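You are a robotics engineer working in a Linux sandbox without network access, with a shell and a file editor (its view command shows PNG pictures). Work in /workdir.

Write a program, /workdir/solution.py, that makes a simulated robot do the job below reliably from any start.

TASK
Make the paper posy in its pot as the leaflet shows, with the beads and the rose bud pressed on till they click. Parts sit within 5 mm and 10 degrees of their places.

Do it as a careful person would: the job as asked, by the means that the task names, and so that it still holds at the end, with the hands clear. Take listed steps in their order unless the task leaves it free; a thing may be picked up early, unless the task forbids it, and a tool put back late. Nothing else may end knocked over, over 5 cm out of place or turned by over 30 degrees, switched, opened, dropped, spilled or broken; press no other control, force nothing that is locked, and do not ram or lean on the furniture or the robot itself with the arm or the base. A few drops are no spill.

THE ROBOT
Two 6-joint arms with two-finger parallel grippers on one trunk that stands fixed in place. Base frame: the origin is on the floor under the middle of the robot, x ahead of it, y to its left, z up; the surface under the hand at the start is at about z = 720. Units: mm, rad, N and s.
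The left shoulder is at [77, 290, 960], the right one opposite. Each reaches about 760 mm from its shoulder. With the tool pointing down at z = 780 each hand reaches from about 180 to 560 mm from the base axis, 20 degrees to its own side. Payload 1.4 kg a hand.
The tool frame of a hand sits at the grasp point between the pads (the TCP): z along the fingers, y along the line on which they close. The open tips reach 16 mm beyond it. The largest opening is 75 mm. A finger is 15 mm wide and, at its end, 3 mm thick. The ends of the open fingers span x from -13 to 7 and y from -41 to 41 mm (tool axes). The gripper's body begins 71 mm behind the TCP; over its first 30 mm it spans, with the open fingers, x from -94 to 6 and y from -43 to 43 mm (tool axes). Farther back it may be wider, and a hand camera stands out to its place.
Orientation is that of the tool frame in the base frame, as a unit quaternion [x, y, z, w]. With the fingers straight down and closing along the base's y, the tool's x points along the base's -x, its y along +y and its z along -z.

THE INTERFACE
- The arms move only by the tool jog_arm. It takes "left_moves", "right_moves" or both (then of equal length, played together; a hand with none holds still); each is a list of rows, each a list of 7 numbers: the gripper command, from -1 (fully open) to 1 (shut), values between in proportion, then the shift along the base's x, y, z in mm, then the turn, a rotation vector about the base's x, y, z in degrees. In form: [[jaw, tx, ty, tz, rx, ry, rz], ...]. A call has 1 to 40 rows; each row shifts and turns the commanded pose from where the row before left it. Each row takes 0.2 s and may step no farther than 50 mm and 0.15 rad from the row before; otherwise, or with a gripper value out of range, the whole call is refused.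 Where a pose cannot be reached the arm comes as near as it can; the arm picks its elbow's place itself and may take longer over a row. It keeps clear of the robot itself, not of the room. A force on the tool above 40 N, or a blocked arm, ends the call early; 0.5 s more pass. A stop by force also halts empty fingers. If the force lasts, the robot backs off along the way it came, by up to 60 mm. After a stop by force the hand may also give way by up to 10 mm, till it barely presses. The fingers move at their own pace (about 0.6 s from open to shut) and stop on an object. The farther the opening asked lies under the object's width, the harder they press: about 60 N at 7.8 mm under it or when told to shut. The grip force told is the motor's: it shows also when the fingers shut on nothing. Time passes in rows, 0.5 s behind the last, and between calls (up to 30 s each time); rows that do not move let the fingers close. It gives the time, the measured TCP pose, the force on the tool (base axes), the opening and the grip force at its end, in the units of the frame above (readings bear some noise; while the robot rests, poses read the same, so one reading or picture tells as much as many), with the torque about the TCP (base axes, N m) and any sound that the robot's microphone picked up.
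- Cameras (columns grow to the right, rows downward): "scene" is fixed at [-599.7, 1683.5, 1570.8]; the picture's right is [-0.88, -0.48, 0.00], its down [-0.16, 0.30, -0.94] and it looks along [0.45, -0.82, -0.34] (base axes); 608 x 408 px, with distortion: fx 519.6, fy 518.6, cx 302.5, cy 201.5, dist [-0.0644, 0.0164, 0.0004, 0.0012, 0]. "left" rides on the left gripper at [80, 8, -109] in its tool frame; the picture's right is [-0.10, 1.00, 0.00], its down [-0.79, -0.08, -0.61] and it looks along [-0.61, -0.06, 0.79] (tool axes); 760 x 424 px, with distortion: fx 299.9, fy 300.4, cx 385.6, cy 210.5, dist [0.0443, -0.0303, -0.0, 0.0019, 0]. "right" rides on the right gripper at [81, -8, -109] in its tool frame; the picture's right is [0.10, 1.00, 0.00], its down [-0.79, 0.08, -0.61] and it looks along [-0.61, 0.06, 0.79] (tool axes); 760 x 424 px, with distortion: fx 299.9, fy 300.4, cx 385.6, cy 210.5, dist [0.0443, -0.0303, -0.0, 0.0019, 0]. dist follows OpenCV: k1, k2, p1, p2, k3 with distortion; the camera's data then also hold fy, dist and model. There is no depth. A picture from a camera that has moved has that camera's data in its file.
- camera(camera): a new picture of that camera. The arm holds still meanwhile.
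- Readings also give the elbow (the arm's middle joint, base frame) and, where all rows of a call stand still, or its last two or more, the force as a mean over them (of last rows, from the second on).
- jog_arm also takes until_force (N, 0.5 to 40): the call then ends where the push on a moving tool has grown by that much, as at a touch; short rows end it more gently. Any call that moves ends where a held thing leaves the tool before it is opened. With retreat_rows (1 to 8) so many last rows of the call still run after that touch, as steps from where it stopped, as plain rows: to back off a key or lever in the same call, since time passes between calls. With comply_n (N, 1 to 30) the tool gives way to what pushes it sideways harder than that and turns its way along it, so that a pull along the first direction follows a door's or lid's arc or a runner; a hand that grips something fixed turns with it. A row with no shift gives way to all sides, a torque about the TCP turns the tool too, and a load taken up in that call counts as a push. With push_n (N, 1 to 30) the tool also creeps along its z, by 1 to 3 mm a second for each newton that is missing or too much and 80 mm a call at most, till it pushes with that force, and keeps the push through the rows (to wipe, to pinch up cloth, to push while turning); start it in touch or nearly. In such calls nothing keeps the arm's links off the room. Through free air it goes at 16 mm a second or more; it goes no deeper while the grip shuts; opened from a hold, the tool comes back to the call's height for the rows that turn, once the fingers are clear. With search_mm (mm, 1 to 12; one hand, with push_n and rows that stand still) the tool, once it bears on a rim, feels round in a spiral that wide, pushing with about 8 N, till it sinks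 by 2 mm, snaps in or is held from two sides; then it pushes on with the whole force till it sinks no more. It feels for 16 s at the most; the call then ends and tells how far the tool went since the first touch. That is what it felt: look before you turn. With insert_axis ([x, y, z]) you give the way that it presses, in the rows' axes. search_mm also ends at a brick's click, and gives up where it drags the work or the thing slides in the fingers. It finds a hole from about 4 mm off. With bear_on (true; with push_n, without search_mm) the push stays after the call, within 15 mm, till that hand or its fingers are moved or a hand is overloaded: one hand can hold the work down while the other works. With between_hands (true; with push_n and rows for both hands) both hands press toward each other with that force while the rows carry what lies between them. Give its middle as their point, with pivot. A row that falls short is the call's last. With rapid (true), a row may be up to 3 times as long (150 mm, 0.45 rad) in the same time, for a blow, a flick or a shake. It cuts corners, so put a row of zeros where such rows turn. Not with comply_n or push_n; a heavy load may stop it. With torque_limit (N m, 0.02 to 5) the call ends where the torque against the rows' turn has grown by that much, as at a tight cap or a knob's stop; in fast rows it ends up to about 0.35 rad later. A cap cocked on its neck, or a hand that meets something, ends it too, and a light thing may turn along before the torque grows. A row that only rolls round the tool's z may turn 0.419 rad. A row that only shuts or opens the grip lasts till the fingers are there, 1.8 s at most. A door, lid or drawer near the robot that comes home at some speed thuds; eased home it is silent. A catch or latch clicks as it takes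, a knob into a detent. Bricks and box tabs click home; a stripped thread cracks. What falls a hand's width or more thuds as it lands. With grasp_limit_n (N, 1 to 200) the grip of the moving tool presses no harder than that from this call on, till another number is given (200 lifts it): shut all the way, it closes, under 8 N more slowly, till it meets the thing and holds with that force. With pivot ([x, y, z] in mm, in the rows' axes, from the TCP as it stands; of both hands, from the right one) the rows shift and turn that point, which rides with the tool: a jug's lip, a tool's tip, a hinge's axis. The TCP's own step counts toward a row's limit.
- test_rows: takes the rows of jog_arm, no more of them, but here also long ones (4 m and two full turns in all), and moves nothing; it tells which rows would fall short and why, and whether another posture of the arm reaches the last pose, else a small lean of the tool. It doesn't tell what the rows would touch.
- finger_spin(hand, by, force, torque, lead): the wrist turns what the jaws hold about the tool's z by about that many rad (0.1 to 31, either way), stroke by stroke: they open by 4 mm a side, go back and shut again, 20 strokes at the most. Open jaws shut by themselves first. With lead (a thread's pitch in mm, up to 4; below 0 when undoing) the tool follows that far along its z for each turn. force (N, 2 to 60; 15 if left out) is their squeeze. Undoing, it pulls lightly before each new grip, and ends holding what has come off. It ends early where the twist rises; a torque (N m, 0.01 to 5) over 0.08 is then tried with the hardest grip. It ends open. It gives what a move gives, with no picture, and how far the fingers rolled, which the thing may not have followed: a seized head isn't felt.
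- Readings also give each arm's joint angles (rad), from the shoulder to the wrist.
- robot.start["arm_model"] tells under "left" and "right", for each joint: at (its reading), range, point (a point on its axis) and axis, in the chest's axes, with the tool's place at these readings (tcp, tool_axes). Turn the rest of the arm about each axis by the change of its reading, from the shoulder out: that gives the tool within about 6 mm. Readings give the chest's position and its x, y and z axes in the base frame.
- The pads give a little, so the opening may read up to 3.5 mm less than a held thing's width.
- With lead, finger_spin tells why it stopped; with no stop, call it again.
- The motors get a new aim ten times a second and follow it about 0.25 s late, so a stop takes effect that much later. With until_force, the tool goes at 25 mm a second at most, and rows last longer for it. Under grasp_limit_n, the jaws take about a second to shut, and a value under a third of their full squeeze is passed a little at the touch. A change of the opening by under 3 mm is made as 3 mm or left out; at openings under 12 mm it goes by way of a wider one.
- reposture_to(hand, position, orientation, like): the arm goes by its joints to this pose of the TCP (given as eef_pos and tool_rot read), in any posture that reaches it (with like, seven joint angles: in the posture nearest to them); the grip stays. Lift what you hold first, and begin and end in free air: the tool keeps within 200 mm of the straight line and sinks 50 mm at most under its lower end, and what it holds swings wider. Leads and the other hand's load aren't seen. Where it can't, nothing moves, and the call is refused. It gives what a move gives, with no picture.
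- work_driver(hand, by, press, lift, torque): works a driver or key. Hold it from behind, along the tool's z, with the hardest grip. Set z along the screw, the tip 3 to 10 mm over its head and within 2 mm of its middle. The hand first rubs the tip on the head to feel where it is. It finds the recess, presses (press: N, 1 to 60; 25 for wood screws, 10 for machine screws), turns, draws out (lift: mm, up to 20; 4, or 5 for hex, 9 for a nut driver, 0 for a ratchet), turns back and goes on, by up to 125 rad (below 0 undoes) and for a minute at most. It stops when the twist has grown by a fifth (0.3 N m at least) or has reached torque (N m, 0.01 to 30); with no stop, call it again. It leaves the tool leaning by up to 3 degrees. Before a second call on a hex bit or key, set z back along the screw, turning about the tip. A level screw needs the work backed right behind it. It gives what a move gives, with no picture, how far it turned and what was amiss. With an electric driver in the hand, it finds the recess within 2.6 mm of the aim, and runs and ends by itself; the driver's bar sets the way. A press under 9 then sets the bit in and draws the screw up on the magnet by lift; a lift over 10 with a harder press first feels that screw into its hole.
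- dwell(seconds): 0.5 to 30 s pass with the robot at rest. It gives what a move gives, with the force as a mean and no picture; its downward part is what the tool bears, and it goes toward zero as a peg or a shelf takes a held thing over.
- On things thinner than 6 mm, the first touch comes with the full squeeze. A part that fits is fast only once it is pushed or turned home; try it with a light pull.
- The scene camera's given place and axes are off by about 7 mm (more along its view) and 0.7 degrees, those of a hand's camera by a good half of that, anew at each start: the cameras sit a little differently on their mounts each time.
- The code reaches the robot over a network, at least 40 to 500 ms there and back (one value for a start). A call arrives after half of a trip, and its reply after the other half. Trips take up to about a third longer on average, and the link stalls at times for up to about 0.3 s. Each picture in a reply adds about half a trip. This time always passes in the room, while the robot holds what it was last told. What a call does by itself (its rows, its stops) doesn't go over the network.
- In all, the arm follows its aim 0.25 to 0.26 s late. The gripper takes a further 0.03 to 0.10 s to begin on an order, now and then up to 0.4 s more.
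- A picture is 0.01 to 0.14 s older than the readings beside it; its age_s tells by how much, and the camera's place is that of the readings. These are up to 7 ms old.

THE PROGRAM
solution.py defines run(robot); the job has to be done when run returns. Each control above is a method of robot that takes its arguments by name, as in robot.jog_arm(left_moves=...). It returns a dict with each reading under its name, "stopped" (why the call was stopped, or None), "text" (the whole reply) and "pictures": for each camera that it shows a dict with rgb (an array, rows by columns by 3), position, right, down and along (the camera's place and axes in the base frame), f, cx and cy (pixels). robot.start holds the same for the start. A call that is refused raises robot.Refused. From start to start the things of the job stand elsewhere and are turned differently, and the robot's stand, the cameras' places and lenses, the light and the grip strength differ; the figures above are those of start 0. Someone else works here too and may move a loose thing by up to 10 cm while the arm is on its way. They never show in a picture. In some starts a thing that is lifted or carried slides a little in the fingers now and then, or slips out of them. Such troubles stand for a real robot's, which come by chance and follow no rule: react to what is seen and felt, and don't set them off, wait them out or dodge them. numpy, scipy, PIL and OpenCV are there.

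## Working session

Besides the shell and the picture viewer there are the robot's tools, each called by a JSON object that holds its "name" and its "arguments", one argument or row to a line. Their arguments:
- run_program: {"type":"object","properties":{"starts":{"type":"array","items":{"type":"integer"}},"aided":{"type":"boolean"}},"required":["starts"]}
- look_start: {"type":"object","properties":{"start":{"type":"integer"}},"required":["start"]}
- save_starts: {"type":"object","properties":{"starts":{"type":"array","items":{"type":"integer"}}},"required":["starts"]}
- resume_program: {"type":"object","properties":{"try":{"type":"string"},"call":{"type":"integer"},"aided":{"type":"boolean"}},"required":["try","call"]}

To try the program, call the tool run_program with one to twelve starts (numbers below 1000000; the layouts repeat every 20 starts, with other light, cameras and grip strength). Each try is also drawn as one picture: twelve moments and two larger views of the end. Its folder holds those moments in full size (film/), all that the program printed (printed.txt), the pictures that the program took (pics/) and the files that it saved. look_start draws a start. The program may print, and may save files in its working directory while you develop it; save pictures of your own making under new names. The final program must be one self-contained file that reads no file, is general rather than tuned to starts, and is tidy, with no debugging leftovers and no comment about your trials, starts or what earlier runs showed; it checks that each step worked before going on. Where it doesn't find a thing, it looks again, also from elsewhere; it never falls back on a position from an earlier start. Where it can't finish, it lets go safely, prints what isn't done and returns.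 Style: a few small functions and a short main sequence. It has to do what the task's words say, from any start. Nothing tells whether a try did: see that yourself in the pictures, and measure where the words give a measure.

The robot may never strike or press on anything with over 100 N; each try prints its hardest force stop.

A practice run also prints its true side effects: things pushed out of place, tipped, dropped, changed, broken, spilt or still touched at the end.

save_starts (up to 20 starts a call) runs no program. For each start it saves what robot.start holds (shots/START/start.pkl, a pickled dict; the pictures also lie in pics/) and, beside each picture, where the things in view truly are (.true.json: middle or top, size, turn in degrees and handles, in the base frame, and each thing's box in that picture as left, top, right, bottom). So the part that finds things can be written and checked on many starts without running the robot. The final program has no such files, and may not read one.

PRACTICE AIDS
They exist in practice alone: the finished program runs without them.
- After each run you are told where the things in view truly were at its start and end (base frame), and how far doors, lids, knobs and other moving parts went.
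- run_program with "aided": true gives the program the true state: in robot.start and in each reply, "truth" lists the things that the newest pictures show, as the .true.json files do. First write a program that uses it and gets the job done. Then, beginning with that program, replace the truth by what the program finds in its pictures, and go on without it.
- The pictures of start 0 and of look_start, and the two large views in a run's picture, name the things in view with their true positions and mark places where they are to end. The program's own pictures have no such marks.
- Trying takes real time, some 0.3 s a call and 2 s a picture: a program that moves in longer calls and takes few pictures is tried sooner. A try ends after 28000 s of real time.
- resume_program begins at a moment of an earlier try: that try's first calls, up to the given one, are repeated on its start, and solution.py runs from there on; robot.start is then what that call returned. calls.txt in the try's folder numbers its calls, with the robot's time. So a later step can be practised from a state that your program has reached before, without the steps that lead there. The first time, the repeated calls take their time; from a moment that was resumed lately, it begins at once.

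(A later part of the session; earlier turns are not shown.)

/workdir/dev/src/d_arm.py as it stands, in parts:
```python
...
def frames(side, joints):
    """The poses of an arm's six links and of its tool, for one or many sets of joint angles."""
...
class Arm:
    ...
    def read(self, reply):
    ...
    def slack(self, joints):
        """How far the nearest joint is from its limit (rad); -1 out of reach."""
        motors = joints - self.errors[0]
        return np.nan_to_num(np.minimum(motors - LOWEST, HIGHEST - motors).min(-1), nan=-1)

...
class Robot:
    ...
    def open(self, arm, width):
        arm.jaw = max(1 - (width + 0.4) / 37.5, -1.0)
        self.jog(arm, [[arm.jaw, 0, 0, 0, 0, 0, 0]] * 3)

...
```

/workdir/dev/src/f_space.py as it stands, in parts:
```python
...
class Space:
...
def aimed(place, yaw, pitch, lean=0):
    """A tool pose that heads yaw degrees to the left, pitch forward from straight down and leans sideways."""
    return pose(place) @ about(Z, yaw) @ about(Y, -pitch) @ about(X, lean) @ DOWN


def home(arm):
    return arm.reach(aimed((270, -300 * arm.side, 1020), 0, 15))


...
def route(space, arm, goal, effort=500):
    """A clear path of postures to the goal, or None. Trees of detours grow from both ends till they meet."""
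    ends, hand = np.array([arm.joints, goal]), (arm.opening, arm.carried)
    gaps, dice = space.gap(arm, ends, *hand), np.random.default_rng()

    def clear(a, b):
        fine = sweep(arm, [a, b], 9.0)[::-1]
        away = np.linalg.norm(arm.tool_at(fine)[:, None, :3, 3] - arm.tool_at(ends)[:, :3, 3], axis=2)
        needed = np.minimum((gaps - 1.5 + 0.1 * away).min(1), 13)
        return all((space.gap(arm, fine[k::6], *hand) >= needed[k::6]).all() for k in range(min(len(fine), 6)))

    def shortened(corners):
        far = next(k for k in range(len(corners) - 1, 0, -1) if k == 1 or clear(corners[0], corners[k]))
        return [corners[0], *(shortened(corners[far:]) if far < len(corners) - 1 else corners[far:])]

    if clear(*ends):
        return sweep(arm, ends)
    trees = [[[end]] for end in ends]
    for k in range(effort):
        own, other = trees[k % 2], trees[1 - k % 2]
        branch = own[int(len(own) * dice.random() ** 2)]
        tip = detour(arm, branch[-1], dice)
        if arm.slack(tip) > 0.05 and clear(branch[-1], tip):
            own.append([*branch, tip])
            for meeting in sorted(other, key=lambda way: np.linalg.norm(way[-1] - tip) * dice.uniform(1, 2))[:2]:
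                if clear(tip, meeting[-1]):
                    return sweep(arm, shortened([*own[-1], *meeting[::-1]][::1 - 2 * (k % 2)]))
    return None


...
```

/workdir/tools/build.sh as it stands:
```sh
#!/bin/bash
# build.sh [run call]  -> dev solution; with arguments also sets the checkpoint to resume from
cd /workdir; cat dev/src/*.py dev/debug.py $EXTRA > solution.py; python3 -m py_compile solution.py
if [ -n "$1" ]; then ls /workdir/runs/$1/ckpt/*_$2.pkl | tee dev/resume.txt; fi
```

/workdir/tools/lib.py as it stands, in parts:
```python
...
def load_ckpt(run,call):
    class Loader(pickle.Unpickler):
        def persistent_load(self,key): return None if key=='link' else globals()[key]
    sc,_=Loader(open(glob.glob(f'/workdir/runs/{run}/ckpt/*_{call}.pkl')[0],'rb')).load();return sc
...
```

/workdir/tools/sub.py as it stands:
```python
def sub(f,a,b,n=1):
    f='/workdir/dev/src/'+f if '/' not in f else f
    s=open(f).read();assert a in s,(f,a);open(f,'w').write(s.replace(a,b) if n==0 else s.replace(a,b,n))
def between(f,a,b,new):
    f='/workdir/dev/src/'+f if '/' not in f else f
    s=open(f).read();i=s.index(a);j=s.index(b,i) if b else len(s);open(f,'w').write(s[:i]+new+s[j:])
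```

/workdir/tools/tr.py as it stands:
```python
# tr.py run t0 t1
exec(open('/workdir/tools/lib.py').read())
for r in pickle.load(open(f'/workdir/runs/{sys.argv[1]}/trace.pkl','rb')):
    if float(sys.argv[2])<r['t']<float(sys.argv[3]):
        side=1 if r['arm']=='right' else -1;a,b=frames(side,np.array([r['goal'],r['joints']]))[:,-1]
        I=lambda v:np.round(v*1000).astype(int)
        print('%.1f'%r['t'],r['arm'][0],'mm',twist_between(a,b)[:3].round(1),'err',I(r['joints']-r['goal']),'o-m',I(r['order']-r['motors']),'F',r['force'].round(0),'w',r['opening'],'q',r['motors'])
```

View /workdir/view/a.png

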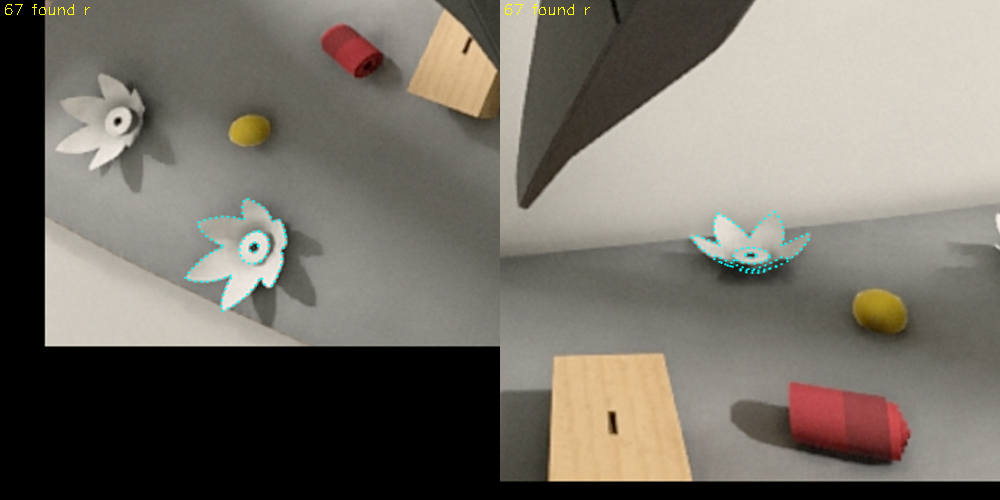

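```bash
cd /workdir && export OMP_NUM_THREADS=1 OPENBLAS_NUM_THREADS=1
python3 - <<'E'
exec(open('/workdir/tools/sub.py').read())
sub('f_space.py','aimed((270, -300 * arm.side, 1020), 0, 15)','aimed((290, -300 * arm.side, 1170), 0, 45)')
sub('f_space.py','''    if clear(*ends):
''','''    if gaps[1] < -4:
        return None
    if clear(*ends):
''')
E
python3 -c "
exec(open('/workdir/tools/lib.py').read())
sc=load_ckpt('019_start11',285);R=sc.robot.right;print(home(R),R.slack(home(R)),frames(1,home(R))[:,:3,3])
"; cat /tmp/far3.py
```

```text
[-0.   -0.44  1.5   1.3   1.57 -0.  ] 0.22965645731557793 [[  60.   -300.    960.  ]
 [  80.   -300.    960.  ]
 [ -32.93 -300.   1198.63]
 [ 151.19 -300.   1371.03]
 [ 203.52 -300.   1318.7 ]
 [ 203.52 -300.   1318.7 ]
 [ 290.   -300.   1170.  ]]
exec(open('/workdir/tools/lib.py').read())
def why(sc,a,J,op):
    c,r=arm_balls(a,J,op);c=c[0];sp=sc.space();o=[]
    loc=carry(inverse(a.tool_at(J)),c)
    def rep(n,g):
        k=g.argmin()
        if g[k]<6:o.append(f"{n} {g[k]:.0f} r{r[k]:.0f}@{loc[k].round().astype(int).tolist()}")
    rep('table',c@sp.level[:3]+sp.level[3]-r)
    for n,(frame,half) in zip(['wall','back','leaflet','l2','crack','cards','trunk'],sp.blocks):
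        out=abs(carry(frame,c))-half;rep(n,np.linalg.norm(np.maximum(out,0),axis=1)+np.minimum(out.max(1),0)-r-np.minimum(r,8))
    for t in sc.standing(): rep(t.name,cKDTree(carry(t.pose,t.shape.skin)).query(c)[0]-r)
    return o
if __name__=='__main__':
  for s,b in ((2,(125,327)),(9,(161,303)),(5,(48,141)),(4,(54,145))):
    robot,views,sc=load_scene(s)
    for t in sc.leaves+sc.stems: t.lose()
    th=min(sc.beads,key=lambda t:np.linalg.norm(carry(inverse(sc.bench),t.centre)[:2]-b))
    par=np.array(list(itertools.product(range(0,360,6),range(-50,56,4),range(-40,41,8))))
    T=np.array([about(Z,sp)@shift(z=6)@about(X,le)@about(Y,-ti)@DOWN@shift(z=-14.5) for sp,ti,le in par])
    for a in robot.arms:
        J=a.reach(th.pose@T);ok=a.slack(J)>0.05
        if not ok.any(): continue
        sp=sc.space([th]);g=np.concatenate([sp.gap(a,j,22) for j in np.array_split(J[ok],ok.sum()//400+1)])
        for k in np.argsort(-g)[:2]: print(s,a.name,par[ok][k],g[k].round(1),'slack',a.slack(J[ok][k]).round(2),why(sc,a,J[ok][k],22))
```

View /workdir/start0/pics/000_scene.png

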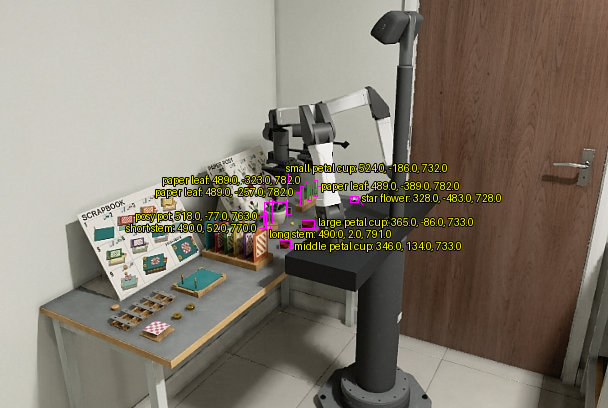

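```bash
cd /workdir && tools/build.sh
```

```text
(no output)
```

{"name": "run_program", "arguments": {
  "starts": [14,15,16,17,18,19]
}}

```text
start 14: the program ran to its end; ended at 3275 s after 1333 calls; force stops 0; side effects: none; picture: runs/020_start14/film.png
truly, at the start (base frame, mm): posy pot middle [558.0, -113.0, 763.0], turned -86.0 degrees; paper leaf middle [539.0, -257.0, 782.0], turned 0.0 degrees; paper leaf middle [539.0, -323.0, 782.0], turned 0.0 degrees; paper leaf middle [539.0, -389.0, 782.0], turned 0.0 degrees; short stem middle [540.0, 152.0, 770.0], turned -90.0 degrees; star flower middle [350.0, -288.0, 728.0], turned -62.0 degrees; short stem middle [540.0, 102.0, 770.0], turned -90.0 degrees; star flower middle [472.0, -461.0, 728.0], turned -160.0 degrees; short stem middle [540.0, 52.0, 770.0], turned -90.0 degrees; star flower middle [469.0, -282.0, 728.0], turned 176.0 degrees; long stem middle [540.0, 2.0, 791.0], turned -90.0 degrees; rose calyx middle [660.0, 147.0, 725.0], turned -98.0 degrees; large petal cup middle [378.0, -18.0, 733.0], turned -25.0 degrees; middle petal cup middle [370.0, 180.0, 733.0], turned 54.0 degrees; small petal cup middle [356.0, -163.0, 732.0], turned 88.0 degrees; yellow bead middle [463.0, -50.0, 727.0], turned 86.0 degrees
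truly, at the end (base frame, mm): paper leaf middle [410.0, -158.0, 821.0], turned 108.0 degrees; paper leaf middle [433.0, -43.0, 821.0], turned 48.0 degrees; paper leaf middle [320.0, -77.0, 821.0], turned -12.0 degrees; star flower middle [350.0, -135.0, 858.0], turned 152.0 degrees; short stem middle [361.0, -122.0, 823.0], turned 174.0 degrees; star flower middle [370.0, -40.0, 858.0], turned -72.0 degrees; short stem middle [425.0, -101.0, 823.0], turned -97.0 degrees; star flower middle [442.0, -104.0, 858.0], turned 164.0 degrees; long stem middle [387.0, -93.0, 848.0], turned -126.0 degrees; rose calyx middle [385.0, -93.0, 890.0], turned 172.0 degrees; large petal cup middle [398.0, -126.0, 812.0], turned 36.0 degrees; small petal cup middle [384.0, -464.0, 732.0], turned 86.0 degrees; yellow bead middle [370.0, -39.0, 862.0], turned -152.0 degrees; yellow bead middle [349.0, -136.0, 862.0], turned 86.0 degrees; yellow bead middle [443.0, -104.0, 862.0], turned 66.0 degrees; rose bud middle [653.0, -393.0, 728.0], turned -178.0 degrees

start 15: the program ran to its end; ended at 3379 s after 1268 calls; force stops 0; side effects: none; picture: runs/020_start15/film.png
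truly, at the start (base frame, mm): posy pot middle [510.0, -45.0, 763.0], turned 123.0 degrees; paper leaf middle [489.0, -207.0, 782.0], turned 0.0 degrees; paper leaf middle [489.0, -273.0, 782.0], turned 0.0 degrees; paper leaf middle [489.0, -339.0, 782.0], turned 0.0 degrees; short stem middle [490.0, 202.0, 770.0], turned -90.0 degrees; star flower middle [375.0, -145.0, 728.0], turned 84.0 degrees; short stem middle [490.0, 152.0, 770.0], turned -90.0 degrees; star flower middle [381.0, -221.0, 728.0], turned 1.0 degrees; short stem middle [490.0, 102.0, 770.0], turned -90.0 degrees; star flower middle [368.0, -298.0, 728.0], turned 105.0 degrees; long stem middle [490.0, 52.0, 791.0], turned -90.0 degrees; rose calyx middle [623.0, 211.0, 725.0], turned 134.0 degrees; large petal cup middle [347.0, 172.0, 733.0], turned 177.0 degrees; middle petal cup middle [340.0, 37.0, 733.0], turned -53.0 degrees; small petal cup middle [528.0, -161.0, 732.0], turned -33.0 degrees; yellow bead middle [381.0, -71.0, 727.0], turned -33.0 degrees
truly, at the end (base frame, mm):

start 16: the program ran to its end; ended at 312 s after 72 calls; force stops 0; side effects: flush door leaf is still touched; picture: runs/020_start16/film.png
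truly, at the start (base frame, mm): posy pot middle [528.0, -204.0, 763.0], turned -5.0 degrees; paper leaf middle [539.0, -307.0, 782.0], turned 0.0 degrees; paper leaf middle [539.0, -373.0, 782.0], turned 0.0 degrees; paper leaf middle [539.0, -439.0, 782.0], turned 0.0 degrees; short stem middle [540.0, 102.0, 770.0], turned -90.0 degrees; star flower middle [319.0, -122.0, 728.0], turned -83.0 degrees; short stem middle [540.0, 52.0, 770.0], turned -90.0 degrees; star flower middle [625.0, -443.0, 728.0], turned -60.0 degrees; short stem middle [540.0, 2.0, 770.0], turned -90.0 degrees; star flower middle [483.0, -521.0, 728.0], turned 71.0 degrees; long stem middle [540.0, -48.0, 791.0], turned -90.0 degrees; rose calyx middle [393.0, -93.0, 725.0], turned 5.0 degrees; large petal cup middle [409.0, 7.0, 733.0], turned -97.0 degrees; middle petal cup middle [576.0, 150.0, 733.0], turned 176.0 degrees; small petal cup middle [418.0, -210.0, 732.0], turned -47.0 degrees; yellow bead middle [476.0, -109.0, 727.0], turned 171.0 degrees
truly, at the end (base frame, mm): posy pot middle [528.0, -204.0, 763.0], turned -5.0 degrees; paper leaf middle [539.0, -307.0, 782.0], turned 0.0 degrees; paper leaf middle [539.0, -373.0, 782.0], turned 0.0 degrees; paper leaf middle [539.0, -439.0, 782.0], turned 0.0 degrees; short stem middle [540.0, 102.0, 770.0], turned -90.0 degrees; star flower middle [319.0, -122.0, 728.0], turned -83.0 degrees; short stem middle [540.0, 52.0, 770.0], turned -90.0 degrees; star flower middle [625.0, -443.0, 728.0], turned -60.0 degrees; short stem middle [540.0, 2.0, 770.0], turned -90.0 degrees; star flower middle [483.0, -521.0, 728.0], turned 71.0 degrees; long stem middle [540.0, -48.0, 791.0], turned -90.0 degrees; rose calyx middle [393.0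, -93.0, 725.0], turned 5.0 degrees; large petal cup middle [409.0, 7.0, 733.0], turned -97.0 degrees; middle petal cup middle [576.0, 150.0, 733.0], turned 176.0 degrees; small petal cup middle [418.0, -210.0, 732.0], turned -47.0 degrees; yellow bead middle [476.0, -109.0, 727.0], turned 171.0 degrees

start 17: the program ran to its end; ended at 2274 s after 1160 calls; force stops 0; side effects: py outer is still touched; py middle is still touched; picture: runs/020_start17/film.png
truly, at the start (base frame, mm): posy pot middle [559.0, -60.0, 763.0], turned 157.0 degrees; paper leaf middle [539.0, -157.0, 782.0], turned 0.0 degrees; paper leaf middle [539.0, -223.0, 782.0], turned 0.0 degrees; paper leaf middle [539.0, -289.0, 782.0], turned 0.0 degrees; short stem middle [540.0, 252.0, 770.0], turned -90.0 degrees; star flower middle [391.0, 167.0, 728.0], turned -29.0 degrees; short stem middle [540.0, 202.0, 770.0], turned -90.0 degrees; star flower middle [630.0, -351.0, 728.0], turned -93.0 degrees; short stem middle [540.0, 152.0, 770.0], turned -90.0 degrees; star flower middle [341.0, -123.0, 728.0], turned 27.0 degrees; long stem middle [540.0, 102.0, 791.0], turned -90.0 degrees; rose calyx middle [625.0, 259.0, 725.0], turned 11.0 degrees; large petal cup middle [354.0, 257.0, 733.0], turned -171.0 degrees; middle petal cup middle [418.0, 13.0, 733.0], turned -169.0 degrees; small petal cup middle [595.0, -204.0, 732.0], turned 145.0 degrees; yellow bead middle [493.0, -189.0, 727.0], turned -41.0 degrees
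truly, at the end (base frame, mm): posy pot middle [398.0, -103.0, 763.0], turned 1.0 degrees; paper leaf middle [399.0, -172.0, 821.0], turned -89.0 degrees; paper leaf middle [457.0, -68.0, 821.0], turned -149.0 degrees; paper leaf middle [338.0, -69.0, 821.0], turned 151.0 degrees; short stem middle [398.0, -65.0, 823.0], turned 142.0 degrees; star flower middle [397.0, -47.0, 858.0], turned 159.0 degrees; star flower middle [447.0, -130.0, 858.0], turned -88.0 degrees; short stem middle [432.0, -122.0, 823.0], turned -115.0 degrees; star flower middle [350.0, -132.0, 858.0], turned -155.0 degrees; long stem middle [398.0, -103.0, 848.0], turned -165.0 degrees; rose calyx middle [398.0, -105.0, 890.0], turned -66.0 degrees; large petal cup middle [670.0, 253.0, 830.0], turned 114.0 degrees; middle petal cup middle [665.0, 249.0, 827.0], turned -172.0 degrees; small petal cup middle [595.0, -204.0, 732.0], turned 145.0 degrees; yellow bead middle [349.0, -133.0, 862.0], turned -148.0 degrees; yellow bead middle [398.0, -46.0, 862.0], turned 140.0 degrees

start 18: the program ran to its end; ended at 3564 s after 1345 calls; force stops 0; side effects: py star1 broken; picture: runs/020_start18/film.png
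truly, at the start (base frame, mm): posy pot middle [573.0, -106.0, 763.0], turned -178.0 degrees; paper leaf middle [539.0, -257.0, 782.0], turned 0.0 degrees; paper leaf middle [539.0, -323.0, 782.0], turned 0.0 degrees; paper leaf middle [539.0, -389.0, 782.0], turned 0.0 degrees; short stem middle [540.0, 152.0, 770.0], turned -90.0 degrees; star flower middle [477.0, -414.0, 728.0], turned -145.0 degrees; short stem middle [540.0, 102.0, 770.0], turned -90.0 degrees; star flower middle [352.0, -453.0, 728.0], turned 91.0 degrees; short stem middle [540.0, 52.0, 770.0], turned -90.0 degrees; star flower middle [635.0, -434.0, 728.0], turned -33.0 degrees; long stem middle [540.0, 2.0, 791.0], turned -90.0 degrees; rose calyx middle [434.0, 97.0, 725.0], turned -52.0 degrees; large petal cup middle [400.0, -1.0, 733.0], turned 33.0 degrees; middle petal cup middle [434.0, -228.0, 733.0], turned -118.0 degrees; small petal cup middle [426.0, -163.0, 732.0], turned 129.0 degrees; yellow bead middle [468.0, -36.0, 727.0], turned -87.0 degrees
truly, at the end (base frame, mm):

start 19: the program ran to its end; ended at 494 s after 210 calls; force stops 0; side effects: none; picture: runs/020_start19/film.png
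truly, at the start (base frame, mm): posy pot middle [553.0, -181.0, 763.0], turned -169.0 degrees; paper leaf middle [539.0, -307.0, 782.0], turned 0.0 degrees; paper leaf middle [539.0, -373.0, 782.0], turned 0.0 degrees; paper leaf middle [539.0, -439.0, 782.0], turned 0.0 degrees; short stem middle [540.0, 102.0, 770.0], turned -90.0 degrees; star flower middle [368.0, -230.0, 728.0], turned -171.0 degrees; short stem middle [540.0, 52.0, 770.0], turned -90.0 degrees; star flower middle [490.0, -525.0, 728.0], turned 167.0 degrees; short stem middle [540.0, 2.0, 770.0], turned -90.0 degrees; star flower middle [454.0, -395.0, 728.0], turned -123.0 degrees; long stem middle [540.0, -48.0, 791.0], turned -90.0 degrees; rose calyx middle [419.0, -11.0, 725.0], turned -124.0 degrees; large petal cup middle [630.0, 132.0, 733.0], turned 106.0 degrees; middle petal cup middle [330.0, 38.0, 733.0], turned -49.0 degrees; small petal cup middle [597.0, -33.0, 732.0], turned 172.0 degrees; yellow bead middle [484.0, -52.0, 727.0], turned -125.0 degrees
truly, at the end (base frame, mm): posy pot middle [375.0, -113.0, 763.0], turned -120.0 degrees; paper leaf middle [539.0, -307.0, 782.0], turned 0.0 degrees; paper leaf middle [539.0, -373.0, 782.0], turned 0.0 degrees; paper leaf middle [371.0, -186.0, 766.0], turned 75.0 degrees; short stem middle [540.0, 102.0, 770.0], turned -90.0 degrees; star flower middle [370.0, -225.0, 731.0], turned -175.0 degrees; short stem middle [540.0, 52.0, 770.0], turned -90.0 degrees; star flower middle [490.0, -525.0, 728.0], turned 167.0 degrees; short stem middle [540.0, 2.0, 770.0], turned -90.0 degrees; star flower middle [454.0, -395.0, 728.0], turned -123.0 degrees; long stem middle [540.0, -48.0, 791.0], turned -90.0 degrees; rose calyx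 middle [375.0, -473.0, 725.0], turned -69.0 degrees; large petal cup middle [630.0, 132.0, 733.0], turned 106.0 degrees; middle petal cup middle [330.0, 38.0, 733.0], turned -49.0 degrees; small petal cup middle [597.0, -33.0, 732.0], turned 172.0 degrees; yellow bead middle [484.0, -52.0, 727.0], turned -125.0 degrees
```

```bash
cd /workdir && cat > tools/sum.sh <<'E'
#!/bin/bash
# sum.sh RUN : short summary of each start of a run
for d in /workdir/runs/$1_start*; do echo "== $(basename $d): $(grep -c '===== fit' $d/log.txt) fits; last: $(grep '=====' $d/log.txt | tail -1 | cut -c1-70)"; grep -h "TROUBLE\|Trouble:\|Error\|real time\|DONE\|HEARD" $d/log.txt | grep -v "heard: snap'\]" | sed 's/^\[[0-9]*\]//' | cut -c1-170 | uniq -f1 -c | head -${2:-12}; done
E
chmod +x tools/sum.sh; tools/sum.sh 020
```

```text
== 020_start14: 16 fits; last: 1653 ===== push home middle cup right 11.44
      1  217 TROUBLE the bead isn't where it should be
      1 1648 TROUBLE the pot or the middle cup isn't where it should be
      1 1669 TROUBLE the middle cup isn't where it should be
      7 1886 TROUBLE the middle cup isn't to be found
      1 <run_path>.Trouble: the middle cup isn't done after 9 tries
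      1 3275 real time 2968.74 cpu 284.06 MB 350
== 020_start15: 20 fits; last: 1705 ===== push home middle cup right 12.66
      1  668 TROUBLE there is no clear way for the left arm
      1 1398   HEARD None ["right hand out of reach, approached as far as the arm can: row 24 (row 24: the arm would meet the robot's body; short by 6.0 mm and 0.035 rad)"]
      1 1398 TROUBLE the right arm was stopped: out of reach
      1 1412   HEARD None ["right hand out of reach, approached as far as the arm can: row 3 (row 3: the arm would meet the robot's body; short by 9.0 mm and 0.035 rad)"]
      1 1412 TROUBLE the right arm was stopped: out of reach
      1 1425   HEARD None ["right hand out of reach, approached as far as the arm can: row 1 (row 1: the arm would meet the robot's body; short by 23.0 mm and 0.087 rad)"]
      1 1425 TROUBLE the right arm was stopped: out of reach
      1 1700 TROUBLE the pot or the middle cup isn't where it should be
      1 1720 TROUBLE the middle cup isn't where it should be
      1 1942 TROUBLE the middle cup isn't to be found
      1 2092   HEARD None ['heard: thud']
      6 2179 TROUBLE the middle cup isn't to be found
== 020_start16: 0 fits; last: 
      1  197   HEARD stopped in row 5 (right hand): the arm was blocked (forearm on something outside); the commanded pose is now the measured one ['the right forearm leant on so
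      7  213   HEARD None ['stops so far: 1']
      1 <run_path>.Trouble: the star flower isn't to be found
      1  312 real time 369.41 cpu 158.23 MB 433
== 020_start17: 22 fits; last: 2036 ===== push home middle cup right 14.26
      1  431 TROUBLE the leaf doesn't go in
      1  843 TROUBLE the right arm can't reach that far
      2 1627 TROUBLE the pot isn't where it should be
      1 1771 TROUBLE the pot isn't to be found
      1 1806 TROUBLE the pot isn't where it should be
      1 1904 TROUBLE the pot isn't to be found
      1 1940 TROUBLE the pot isn't where it should be
      1 2032 TROUBLE the pot or the middle cup isn't where it should be
      1 2053 TROUBLE the middle cup isn't where it should be
      1 2269 TROUBLE the middle cup isn't to be found
      1 <run_path>.Trouble: the middle cup isn't done after 9 tries
      1 2273 real time 2710.34 cpu 274.88 MB 348
== 020_start18: 18 fits; last: 1845 ===== push home middle cup right 11.48
      1  150 TROUBLE the large cup isn't where it should be
      1 1018   HEARD None ["left hand out of reach, approached as far as the arm can: row 12 (row 12: the arm can't take that pose from this posture; short by 19.0 mm and 0.07 ra
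      1 1018 TROUBLE the left arm was stopped: out of reach
      1 1468 TROUBLE the pot isn't where it should be
      1 1839 TROUBLE the pot or the middle cup isn't where it should be
      1 1862 TROUBLE the middle cup isn't where it should be
      1 2099 TROUBLE the middle cup isn't to be found
      1 2139   HEARD None ['heard: pop']
      1 2141   HEARD None ['heard: thud, thud, thud, thud']
      6 2336 TROUBLE the middle cup isn't to be found
      1 <run_path>.Trouble: the middle cup isn't done after 9 tries
      1 3563 real time 3766.57 cpu 358.91 MB 388
== 020_start19: 1 fits; last:  452 ===== push home leaf right 18.56
      1  150 TROUBLE the bud isn't where it should be
      1  446 TROUBLE the pot or the leaf isn't where it should be
      1  465 TROUBLE the leaf isn't where it should be
      6  470 TROUBLE a leaf has gone from its place
      1 <run_path>.Trouble: the leaf isn't done after 9 tries
      1  493 real time 415.96 cpu 42.42 MB 390
```

```bash
cd /workdir
grep -n "===== fit calyx" -A70 runs/020_start14/log.txt | cut -c1-200 | head -90
```

```text
300:1423 ===== fit calyx left 12.11 tilt 35.0 drop 2.0
301-1439 seen calyx 0.47 [-1.43  0.32  0.94  0.    0.    0.  ]
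302-[134]1444 close calyx 0.52 [-0.53 -0.51 -0.23  0.    0.    0.18]
303-[135]1450 gripped 0.67 49.8 [ 0.14 -0.22 -0.61]
304-1454 lifted 49.8
305-1454 lifted calyx 0.67 [ 1.81  0.52 -0.43  0.58 -0.41  0.83]
306-[136]1470 watch pot 0.43 [-0.17 -1.55 -0.24 -0.   -0.   -0.01]
307-[137]1470 above [0.4  0.62 0.61] [-0.55 -2.75 19.93] lean 1.23 pot [390.9  -95.81 718.28] side [-0.49 -0.3  -0.57] in hand [ 0.05  0.04 -0.09  0.62  0.37  0.14]
308-[138]1475 near [0.46 0.64 0.66] [-0.32 -0.46  1.44] lean 0.22 pot [390.84 -96.06 717.45] side [ 0.68  0.11 -0.21] in hand [-0.13  0.07  0.21  0.9   0.37  0.4 ]
309-[139]1482   hover 0.22
310-1484   advanced [-0.34  0.67 -1.06] [0.7 0.3 0.7]
311-1488   rubbed [  0.48  -4.09 -12.21] [-1.8  1.4 -1.4]
312-1490   advanced [  0.09  -0.73 -15.18] [ 0.3 -0.9 -0.2]
313-1491   advanced [ -0.68  -0.37 -17.69] [ 2.5 -0.9  0.2]
314-1491 fed [0.48 0.59 0.57] [  0.25   0.46 -17.47] lean 6.5 pot [391.23 -96.95 717.27] side [-0.61  1.18  1.19] in hand [-2.25  0.12  1.47  0.95 -6.03  0.6 ]
315-[140]1496 down [0.25 0.58 2.8 ] [ 1.  -0.6  0.6]
316-1500 released [0.47 0.58 0.57] [  0.14   0.06 -27.6 ] lean 0.34 pot [391.41 -95.49 717.86] side [-0.57  0.85  0.57] in hand 
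317-[141]1502 ##### checkpoint call 762 real 1573 cpu 145
318-1502 ===== fit large cup right 17.86 tilt 10.0 drop 2.0
319-1519 seen large cup 0.6 [ 0.19 -0.34  0.12 -0.01 -0.   -0.99]
320-[142]1524 close large cup 0.57 [-0.16 -0.22 -0.01  0.01  0.    0.72]
321-[143]1531 gripped 0.88 45.1 [ 0.41 -0.91  1.16]
322-1534 lifted 45.1
323-1534 lifted large cup 0.49 [ 0.66  0.52 -0.73  1.07  0.18 -1.23]
324-[144]1551 watch pot 0.46 [-0.81  0.33 -0.18  0.    0.    0.19]
325-[145]1551 above [0.49 0.55 0.36 0.5 ] [ 2.75 -2.06 25.4 ] lean 0.76 pot [390.86 -95.83 718.29] side [ 0.    0.58 -0.52] in hand [ 0.54 -0.12 -0.66  0.5   0.32 -0.17]
326-[146]1559 near [0.48 0.53 0.39 0.48] [-0.91  0.47  4.41] lean 0.43 pot [390.55 -95.63 718.45] side [ 0.44  0.23 -1.37] in hand [ 0.52 -0.05 -0.89  0.26  0.16  0.08]
327-[147]1562   hover 0.39
328-1564   advanced [ 0.7   0.36 -2.11] [-0.4 -0.4  0.1]
329-1566   advanced [ 0.4   0.04 -2.63] [0.1 0.  0.5]
330-1566 fed [0.49 0.56 0.42 0.53] [ 0.39 -0.2  -2.46] lean 0.23 pot [390.56 -95.45 718.44] side [ 0.65  0.1  -1.44] in hand [ 0.55  0.   -0.93  0.16  0.17  0.04]
331-[148]1570 down [0.86 0.29 1.2 ] [-3.5 -1.1 -2.1]
332-1575 released [0.49 0.58 0.35 0.64] [  0.08   0.07 -23.66] lean 0.6 pot [390.52 -95.57 718.75] side [ 0.32  0.34 -1.61] in hand 
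333-[149]1577 ##### checkpoint call 799 real 1676 cpu 154
334-1577 ===== fit middle cup right 14.54 tilt 28.0 drop 4.0
335-1592 seen middle cup 0.58 [ 0.11 -0.23 -0.37 -0.01 -0.   -0.55]
336-[150]1597 close middle cup 0.69 [ 0.17 -0.4   0.17  0.01  0.    0.74]
337-[151]1606 gripped 0.57 31.9 [0.9  0.01 1.21]
338-1609 lifted 31.9
339-1609 lifted middle cup 0.57 [-0.01  0.25  0.26  0.03 -0.29 -1.72]
340-[152]1626 watch pot 0.48 [-0.6   0.52 -0.74 -0.   -0.   -0.03]
341-[153]1626 above [0.48 0.49 0.59 0.63 0.57] [ 2.15 -1.72 24.33] lean 0.74 pot [390.54 -94.94 718.74] side [-0.16 -0.51 -1.03] in hand [-0.09 -0.12  0.24  0.35 -0.04 -0.2 ]
342-[154]1633 near [0.47 0.43 0.58 0.63 0.42] [ 0.13 -1.44  3.42] lean 0.55 pot [390.75 -95.19 718.73] side [-0.54  0.25 -1.04] in hand [-0.35  0.17  0.34  0.29  0.08  0.5 ]
343-[155]1636   hover 0.35
344-1638   advanced [ 0.54 -0.54 -1.76] [1.3 1.3 0.7]
345-1639   advanced [-0.65 -0.12 -2.85] [ 0.9 -0.2  0.9]
346-1639 fed [0.45 0.43 0.57 0.64 0.41] [-0.05 -0.22 -2.69] lean 0.39 pot [390.85 -95.4  718.52] side [-0.74  0.56 -0.25] in hand [0.05 0.49 0.16 0.26 0.66 1.75]
347-[156]1644 down [0.61 0.08 3.81] [-0.1 -0.6  0.5]
348-1648 released [0.45 0.38 0.04 0.58 0.04] [ -0.13   0.12 -20.9 ] lean 2.13 pot [391.14 -95.06 718.75] side [-1.34 -0.14 -0.06] in hand 
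349-[157]1648 TROUBLE the pot or the middle cup isn't where it should be
350-1653 ===== push home middle cup right 11.44
351-1669 seen middle cup 0.08 [ 0.1  -0.07 -0.69  0.36  1.23  2.83]
352-[158]1669 TROUBLE the middle cup isn't where it should be
353-1691 middle cup [382.  39.] 0.19
354-1704 middle cup [382.  39.] 0.16
355-1713 middle cup [382.  39.] 0.16
356-1719 middle cup [382.  39.] 0.16
357-1729 middle cup [382.  39.] 0.16
358-1744 middle cup [382.  39.] 0.16
359-1750 middle cup [382.  39.] 0.07
360-1764 middle cup [382.  39.] 0.07
361-1773 middle cup [382.  39.] 0.07
362-1789 middle cup [382.  39.] 0.07
363-1805 middle cup [382.  39.] 0.07
364-1811 middle cup [382.  39.] 0.07
365-1818 middle cup [382.  39.] 0.07
366-1836 middle cup [371.  21.] 0.07
367-1843 middle cup [371.  21.] 0.06
368-1857 middle cup [371.  21.] 0.06
369-1869 middle cup [371.  21.] 0.06
370-1886 middle cup [371.  21.] 0.06
```

```bash
cd /workdir && export OMP_NUM_THREADS=1 OPENBLAS_NUM_THREADS=1 && python3 tools/show.py 020_start14 149,154,155,156,157,158 55 320 1 4
```

```text
(no output)
```

View /workdir/view/a.png

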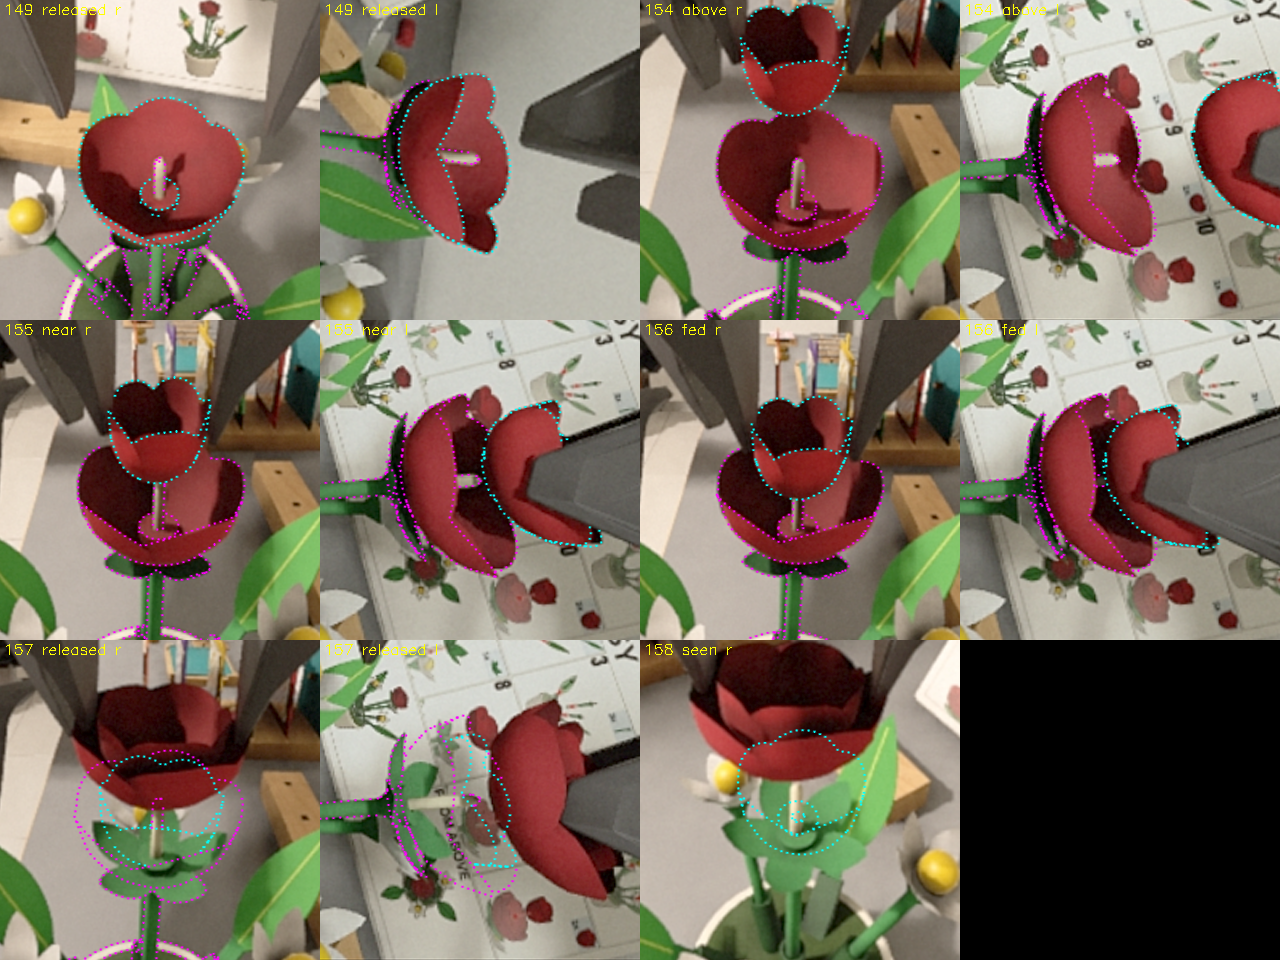

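```bash
cd /workdir && export OMP_NUM_THREADS=1 OPENBLAS_NUM_THREADS=1; sed -n '1,40p' runs/020_start16/log.txt | cut -c1-420 | tail -28; python3 tools/tr.py 020_start16 150 200; echo; grep -n "===== fit leaf" -A24 runs/020_start19/log.txt | cut -c1-220
```

```text
 108 star flower [ 621. -443.] 0.5
 108 star flower [830.  72.] 0.2
 108 bead [ 471. -110.] 0.77
 108 bead [626. 109.] 0.77
 108 bead [ 453. -296.] 0.75
 138 star flower [830.  72.] 0.2
 155 star flower [831.  73.] 0.19
 173 star flower [831.  73.] 0.19
 182 star flower [831.  73.] 0.19
 197   HEARD stopped in row 5 (right hand): the arm was blocked (forearm on something outside); the commanded pose is now the measured one ['the right forearm leant on something, up to 10 N', 'stops so far: 1', 'stopped in row 5 (right hand): the arm was blocked (forearm on something outside); the commanded pose is now the measured one']
 213   HEARD None ['stops so far: 1']
 225   HEARD None ['stops so far: 1']
 246   HEARD None ['stops so far: 1']
 259   HEARD None ['stops so far: 1']
 271   HEARD None ['stops so far: 1']
 299   HEARD None ['stops so far: 1']
 312   HEARD None ['stops so far: 1']
 312 Traceback (most recent call last):
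  File "solution.py", line 2172, in run
    scene = look_round(Robot(link))
  File "solution.py", line 2081, in look_round
    seek(scene, thing, views)
    ~~~~^^^^^^^^^^^^^^^^^^^^^
  File "solution.py", line 1603, in seek
    raise Trouble(f"the {thing.name} isn't to be found")
<run_path>.Trouble: the star flower isn't to be found

 312 real time 369.41 cpu 158.23 MB 433
155.4 l mm [ 0.2 -0.3  2.1] err [ 0 -3 -2  3  0  7] o-m [  2   8  -2  -7   3 -10] F [-3.  2.  1.] w 75.1 q [ 0.52  1.01  1.27 -0.06  2.02 -1.76]
165.4 l mm [-1.5  0.5 -0.9] err [ -1 -11  13  -6   0  -4] o-m [-1  7 -9 10 -4  7] F [ 2. -1.  2.] w 75.1 q [ 0.   -0.46  1.49  1.27  1.56 -0.04]
173.4 r mm [1.4 0.5 2.8] err [ 0 -4 -4  2 -4  0] o-m [-3  8 -1 -5  7 -3] F [-1.  1.  1.] w 75.1 q [-0.11  0.76  1.43  0.2   2.09 -0.79]
182.7 r mm [0.3 0.2 0.1] err [ 0 -1  0 -1 -1  1] o-m [ 2  5  4  5  4 -4] F [ 0. -0.  1.] w 75.1 q [-0.18  0.36  1.97  0.78  1.51 -0.73]

56:[17] 320 ===== fit leaf right 15.76 tilt 12.0 drop 1.0
57- 328 seen leaf 0.49 [ 1.27 -0.25 -0.06  0.09 -0.14 -0.  ]
58-[18] 332 close leaf 0.59 [ 0.36 -0.3  -0.02  0.1  -0.44 -0.  ]
59-[19] 341 gripped 0.88 1.4 [ 1.18 -0.16  2.81]
60- 346 lifted 1.4
61- 365 watch pot 0.47 [-0.29  0.69  0.55 -0.    0.   -0.1 ]
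62-[20] 365 above [0.47 0.66] [ 0.08 -1.79 19.72] lean 1.6 pot [ 384.8  -100.97  717.35] side [0.43 0.95 0.7 ] in hand [ 0.75 -1.74 -0.22  1.15 -0.04  1.26]
63-[21] 370 near [0.46 0.62] [-0.52 -0.13  2.86] lean 0.2 pot [ 384.5  -101.01  717.47] side [0.69 0.85 0.6 ] in hand [ 0.89 -1.88 -0.18  0.86 -0.15  2.31]
64-[22] 377   hover 0.31
65- 379   advanced [ 0.69 -1.31 -0.68] [ 1.8 -2.5  1.3]
66- 383   rubbed [ 0.72 -1.26 -0.62] [-2.1  0.5  0.8]
67- 385   advanced [ 0.36 -1.36 -0.65] [ 2.4 -2.7  1.2]
68- 389   rubbed [ 0.86 -1.33 -0.64] [-2.3  0.7  1. ]
69- 391   advanced [ 0.47 -1.37 -0.83] [-0.2 -2.6  2.7]
70- 391 fed [0.46 0.66] [ 1.12 -1.43 -0.38] lean 0.57 pot [ 384.65 -100.64  717.08] side [0.88 0.74 1.07] in hand [ 0.76 -2.56 -0.14  1.   -0.16  3.29]
71-[23] 396 near [0.46 0.63] [ 2.15 -0.12  2.19] lean 1.3 pot [ 384.67 -100.8   717.14] side [0.76 0.8  1.21] in hand [ 0.79 -4.29  0.04  1.95 -0.16  3.86]
72-[24] 404   hover 0.65
73- 406   advanced [-0.36 -1.9  -3.09] [ 0.6 -0.5  1. ]
74- 408   advanced [-1.44 -0.76 -5.03] [-2.7  0.2  0.7]
75- 408 fed [0.47 0.63] [-2.06 -0.83 -4.93] lean 0.49 pot [ 384.66 -101.1   717.06] side [0.52 0.92 1.11] in hand [ 0.89 -3.92 -0.19  1.3  -0.08  5.02]
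76-[25] 416 near [0.47 0.63] [-1.67 -0.5   3.19] lean 0.87 pot [ 384.95 -101.27  716.96] side [0.26 0.91 1.1 ] in hand [ 1.   -2.68 -0.22  0.62 -0.05  4.46]
77-[26] 421   hover 0.12
78- 423   advanced [-0.35  0.73 -0.38] [ 0.3 -1.8  1.6]
79- 428   rubbed [-0.5   0.57 -0.57] [-1.6 -0.6  1.3]
80- 429   advanced [-0.76  0.44 -0.7 ] [-0.7 -1.8  1.8]
```

View /workdir/runs/020_start16/film.png

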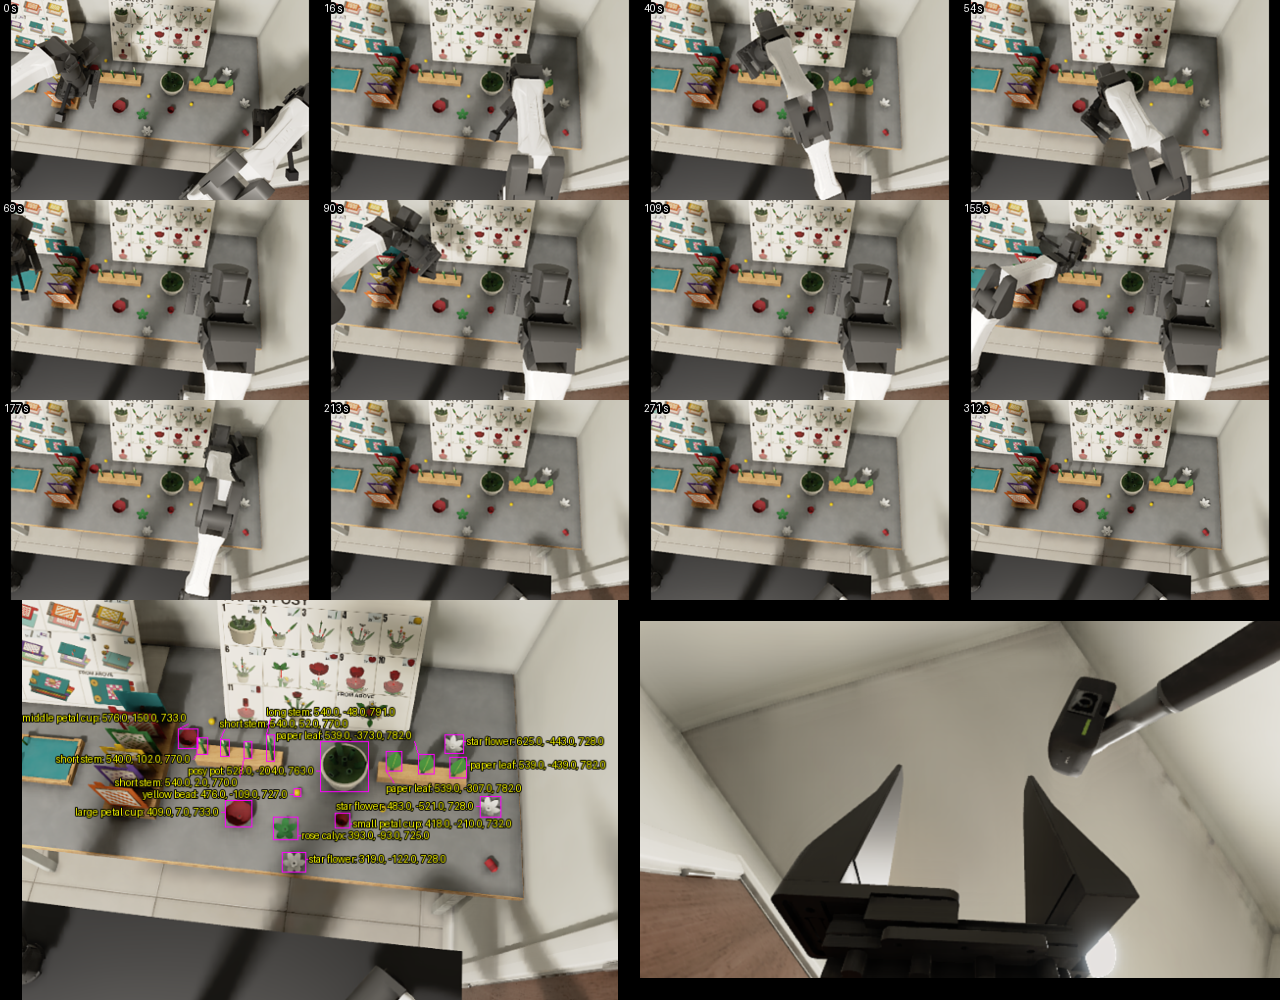

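```bash
cd /workdir && export OMP_NUM_THREADS=1 OPENBLAS_NUM_THREADS=1 && ls runs/020_start16/pics | head -8; ls runs/020_start16/pics | wc -l; cat runs/020_start16/pics/$(ls runs/020_start16/pics | grep json | sed -n 5p) | head -c 900; echo; sed -n 1,13p runs/020_start16/log.txt | cut -c1-200; sed -n 80,100p runs/020_start19/log.txt | cut -c1-220; python3 tools/tr.py 020_start15 1375 1426; grep -n "1398" -B8 runs/020_start15/log.txt | cut -c1-150 | head -12; cat /tmp/t7.py
```

```text
000_left.json
000_left.png
000_right.json
000_right.png
000_scene.json
000_scene.png
005_right.json
005_right.png
58
{"position": [224.4, -235.8, 1076.0], "right": [0.493, 0.8426, -0.2167], "down": [0.7163, -0.2519, 0.6507], "along": [0.4938, -0.476, -0.7277], "f": 299.9, "cx": 385.6, "cy": 210.5, "fy": 300.4, "dist": [0.0443, -0.0303, -0.0, 0.0019, 0], "model": "radial", "age_s": 0.041}
 108 calibrated 512 2209 0.23 [0.03 0.01 0.01 0.01 0.02 0.02]
 108 bench [ 535.17 -173.26  713.99] [-0.42  0.26  0.08] 0.33
 108 pot [ 524. -206.] 0.49
 108 large cup [404.   6.] 0.66
 108 middle cup [571. 150.] 0.53
 108 small cup [ 413. -212.] 0.63
 108 bud [ 361. -517.] 0.88
 108 calyx [385. -95.] 0.58
 108 star flower [ 479. -522.] 0.52
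 108 star flower [ 621. -443.] 0.5
 108 star flower [830.  72.] 0.2
 108 bead [ 471. -110.] 0.77
 108 bead [626. 109.] 0.77
 429   advanced [-0.76  0.44 -0.7 ] [-0.7 -1.8  1.8]
 434   rubbed [-0.42  0.19 -0.74] [-0.1 -0.7  1.8]
 436   advanced [-1.03  1.11 -2.54] [-1.1 -0.3  1.3]
 437   advanced [-1.72  0.31 -3.75] [ 0.5 -0.6  1.2]
 437 fed [0.46 0.63] [-1.34  0.67 -3.88] lean 0.35 pot [ 384.52 -100.87  717.25] side [0.91 0.77 0.91] in hand [ 0.98 -2.57  0.01  0.57 -0.08  4.33]
[27] 441 down [-1.83 -0.97  1.45] [-0.1 -0.1  1.3]
 446 released [0.44 0.02] [ -0.02   0.05 -23.12] lean 0.65 pot [ 384.49 -101.18  716.88] side [1.01 1.15 1.16] in hand 
[28] 446 TROUBLE the pot or the leaf isn't where it should be
 452 ===== push home leaf right 18.56
 465 seen leaf 0.03 [ 0.02 -0.27  0.28 -1.65  1.02  0.21]
[29] 465 TROUBLE the leaf isn't where it should be
 470 TROUBLE a leaf has gone from its place
 474 TROUBLE a leaf has gone from its place
 478 TROUBLE a leaf has gone from its place
 482 TROUBLE a leaf has gone from its place
 486 TROUBLE a leaf has gone from its place
 489 TROUBLE a leaf has gone from its place
 493 Traceback (most recent call last):
  File "solution.py", line 2174, in run
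    make_posy(scene)
    ~~~~~~~~~^^^^^^^
1385.4 l mm [ 0.9 -3.6  2.9] err [  1  44 -94  49  -5   5] o-m [  1 -39  90 -52   2  -1] F [-2.  3. -1.] w 2.8 q [ 0.87  0.96  0.51  1.32  1.52 -0.07]
1404.2 l mm [ 0.1 -1.2 -0.9] err [  2  36 -66  40   2   2] o-m [ -5 -41  70 -43   1  -5] F [ 3. -4.  0.] w 3.1 q [ 0.87  0.96  0.54  1.31  1.53 -0.07]
1417.8 l mm [ 0.2 -0.9  0.3] err [  2  39 -77  48   2   1] o-m [ -5 -44  81 -51  -5  -4] F [ 0.  0. -1.] w 2.8 q [ 0.87  0.96  0.53  1.32  1.53 -0.07]
265-1340 released [0.43 0.48 0.48 0.49] [-0.47 -0.08 -8.54] lean 1.88 pot [383.92 -93.42 716.36] side [ 1.11  2.27 -0.09] in hand 
266-[113]1343 ##### checkpoint call 619 real 1354 cpu 128
267-1343 ===== fit stem left 17.13 tilt 20.0 drop 1.0
268-1358 seen stem 0.68 [-0.31  0.65  0.03 -0.1  -0.04  0.01]
269-[114]1364 close stem 0.73 [0.12 0.18 0.15 0.05 0.02 0.  ]
270-[115]1369 gripped 0.85 2.8 [-0.26 -0.4  -1.3 ]
271-1372 lifted 2.8
272-1372 lifted stem 0.77 [ 2.06 -0.03  0.19 -0.05 -0.98 -0.01]
273:[116]1398   HEARD None ["right hand out of reach, approached as far as the arm can: row 24 (row 24: the arm would meet the robot's body; short by 
274:1398 TROUBLE the right arm was stopped: out of reach
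exec(open('/workdir/tools/lib.py').read())
msg=[]
def note(*a): msg.append(f'{a[0][:5]} {a[-1]:.2f}')
for s in map(int,sys.argv[1:]):
    robot,views=load_survey(s);t=time.time();msg.clear()
    sc=Scene(robot,views,robot.points);print("leaflet",(inverse(sc.bench)@sc.leaflet)[:2,3])
    for th in sc.loose: sc.find(th,views)
    T=truth(s);ls=[x for x in T if x['name']=='long stem'][0];org=np.array([ls['centre'][0],ls['centre'][1]-125,720])
    tb=np.array([np.array(x['centre'])-org for x in T]);errs=[]
    for th in sc.loose:
        if th.pose is None: errs.append('MISS');continue
        c=carry(inverse(sc.bench),th.centre);e=np.linalg.norm(tb[:,:2]-c[:2],axis=1).min();errs.append(f'{e:.1f}' if e<20 else '-')
    print(s,round(time.time()-t),' '.join(msg),'\n    ',' '.join(errs),flush=True)
    pickle.dump((sc.bench,[th.pose for th in sc.things]),open(f'/workdir/data/scene{s}.pkl','wb'))
```

```bash
cd /workdir && export OMP_NUM_THREADS=1 OPENBLAS_NUM_THREADS=1 && python3 tools/show.py 020_start19 21,23,25,26,27,28 22 320 1 4
```

```text
(no output)
```

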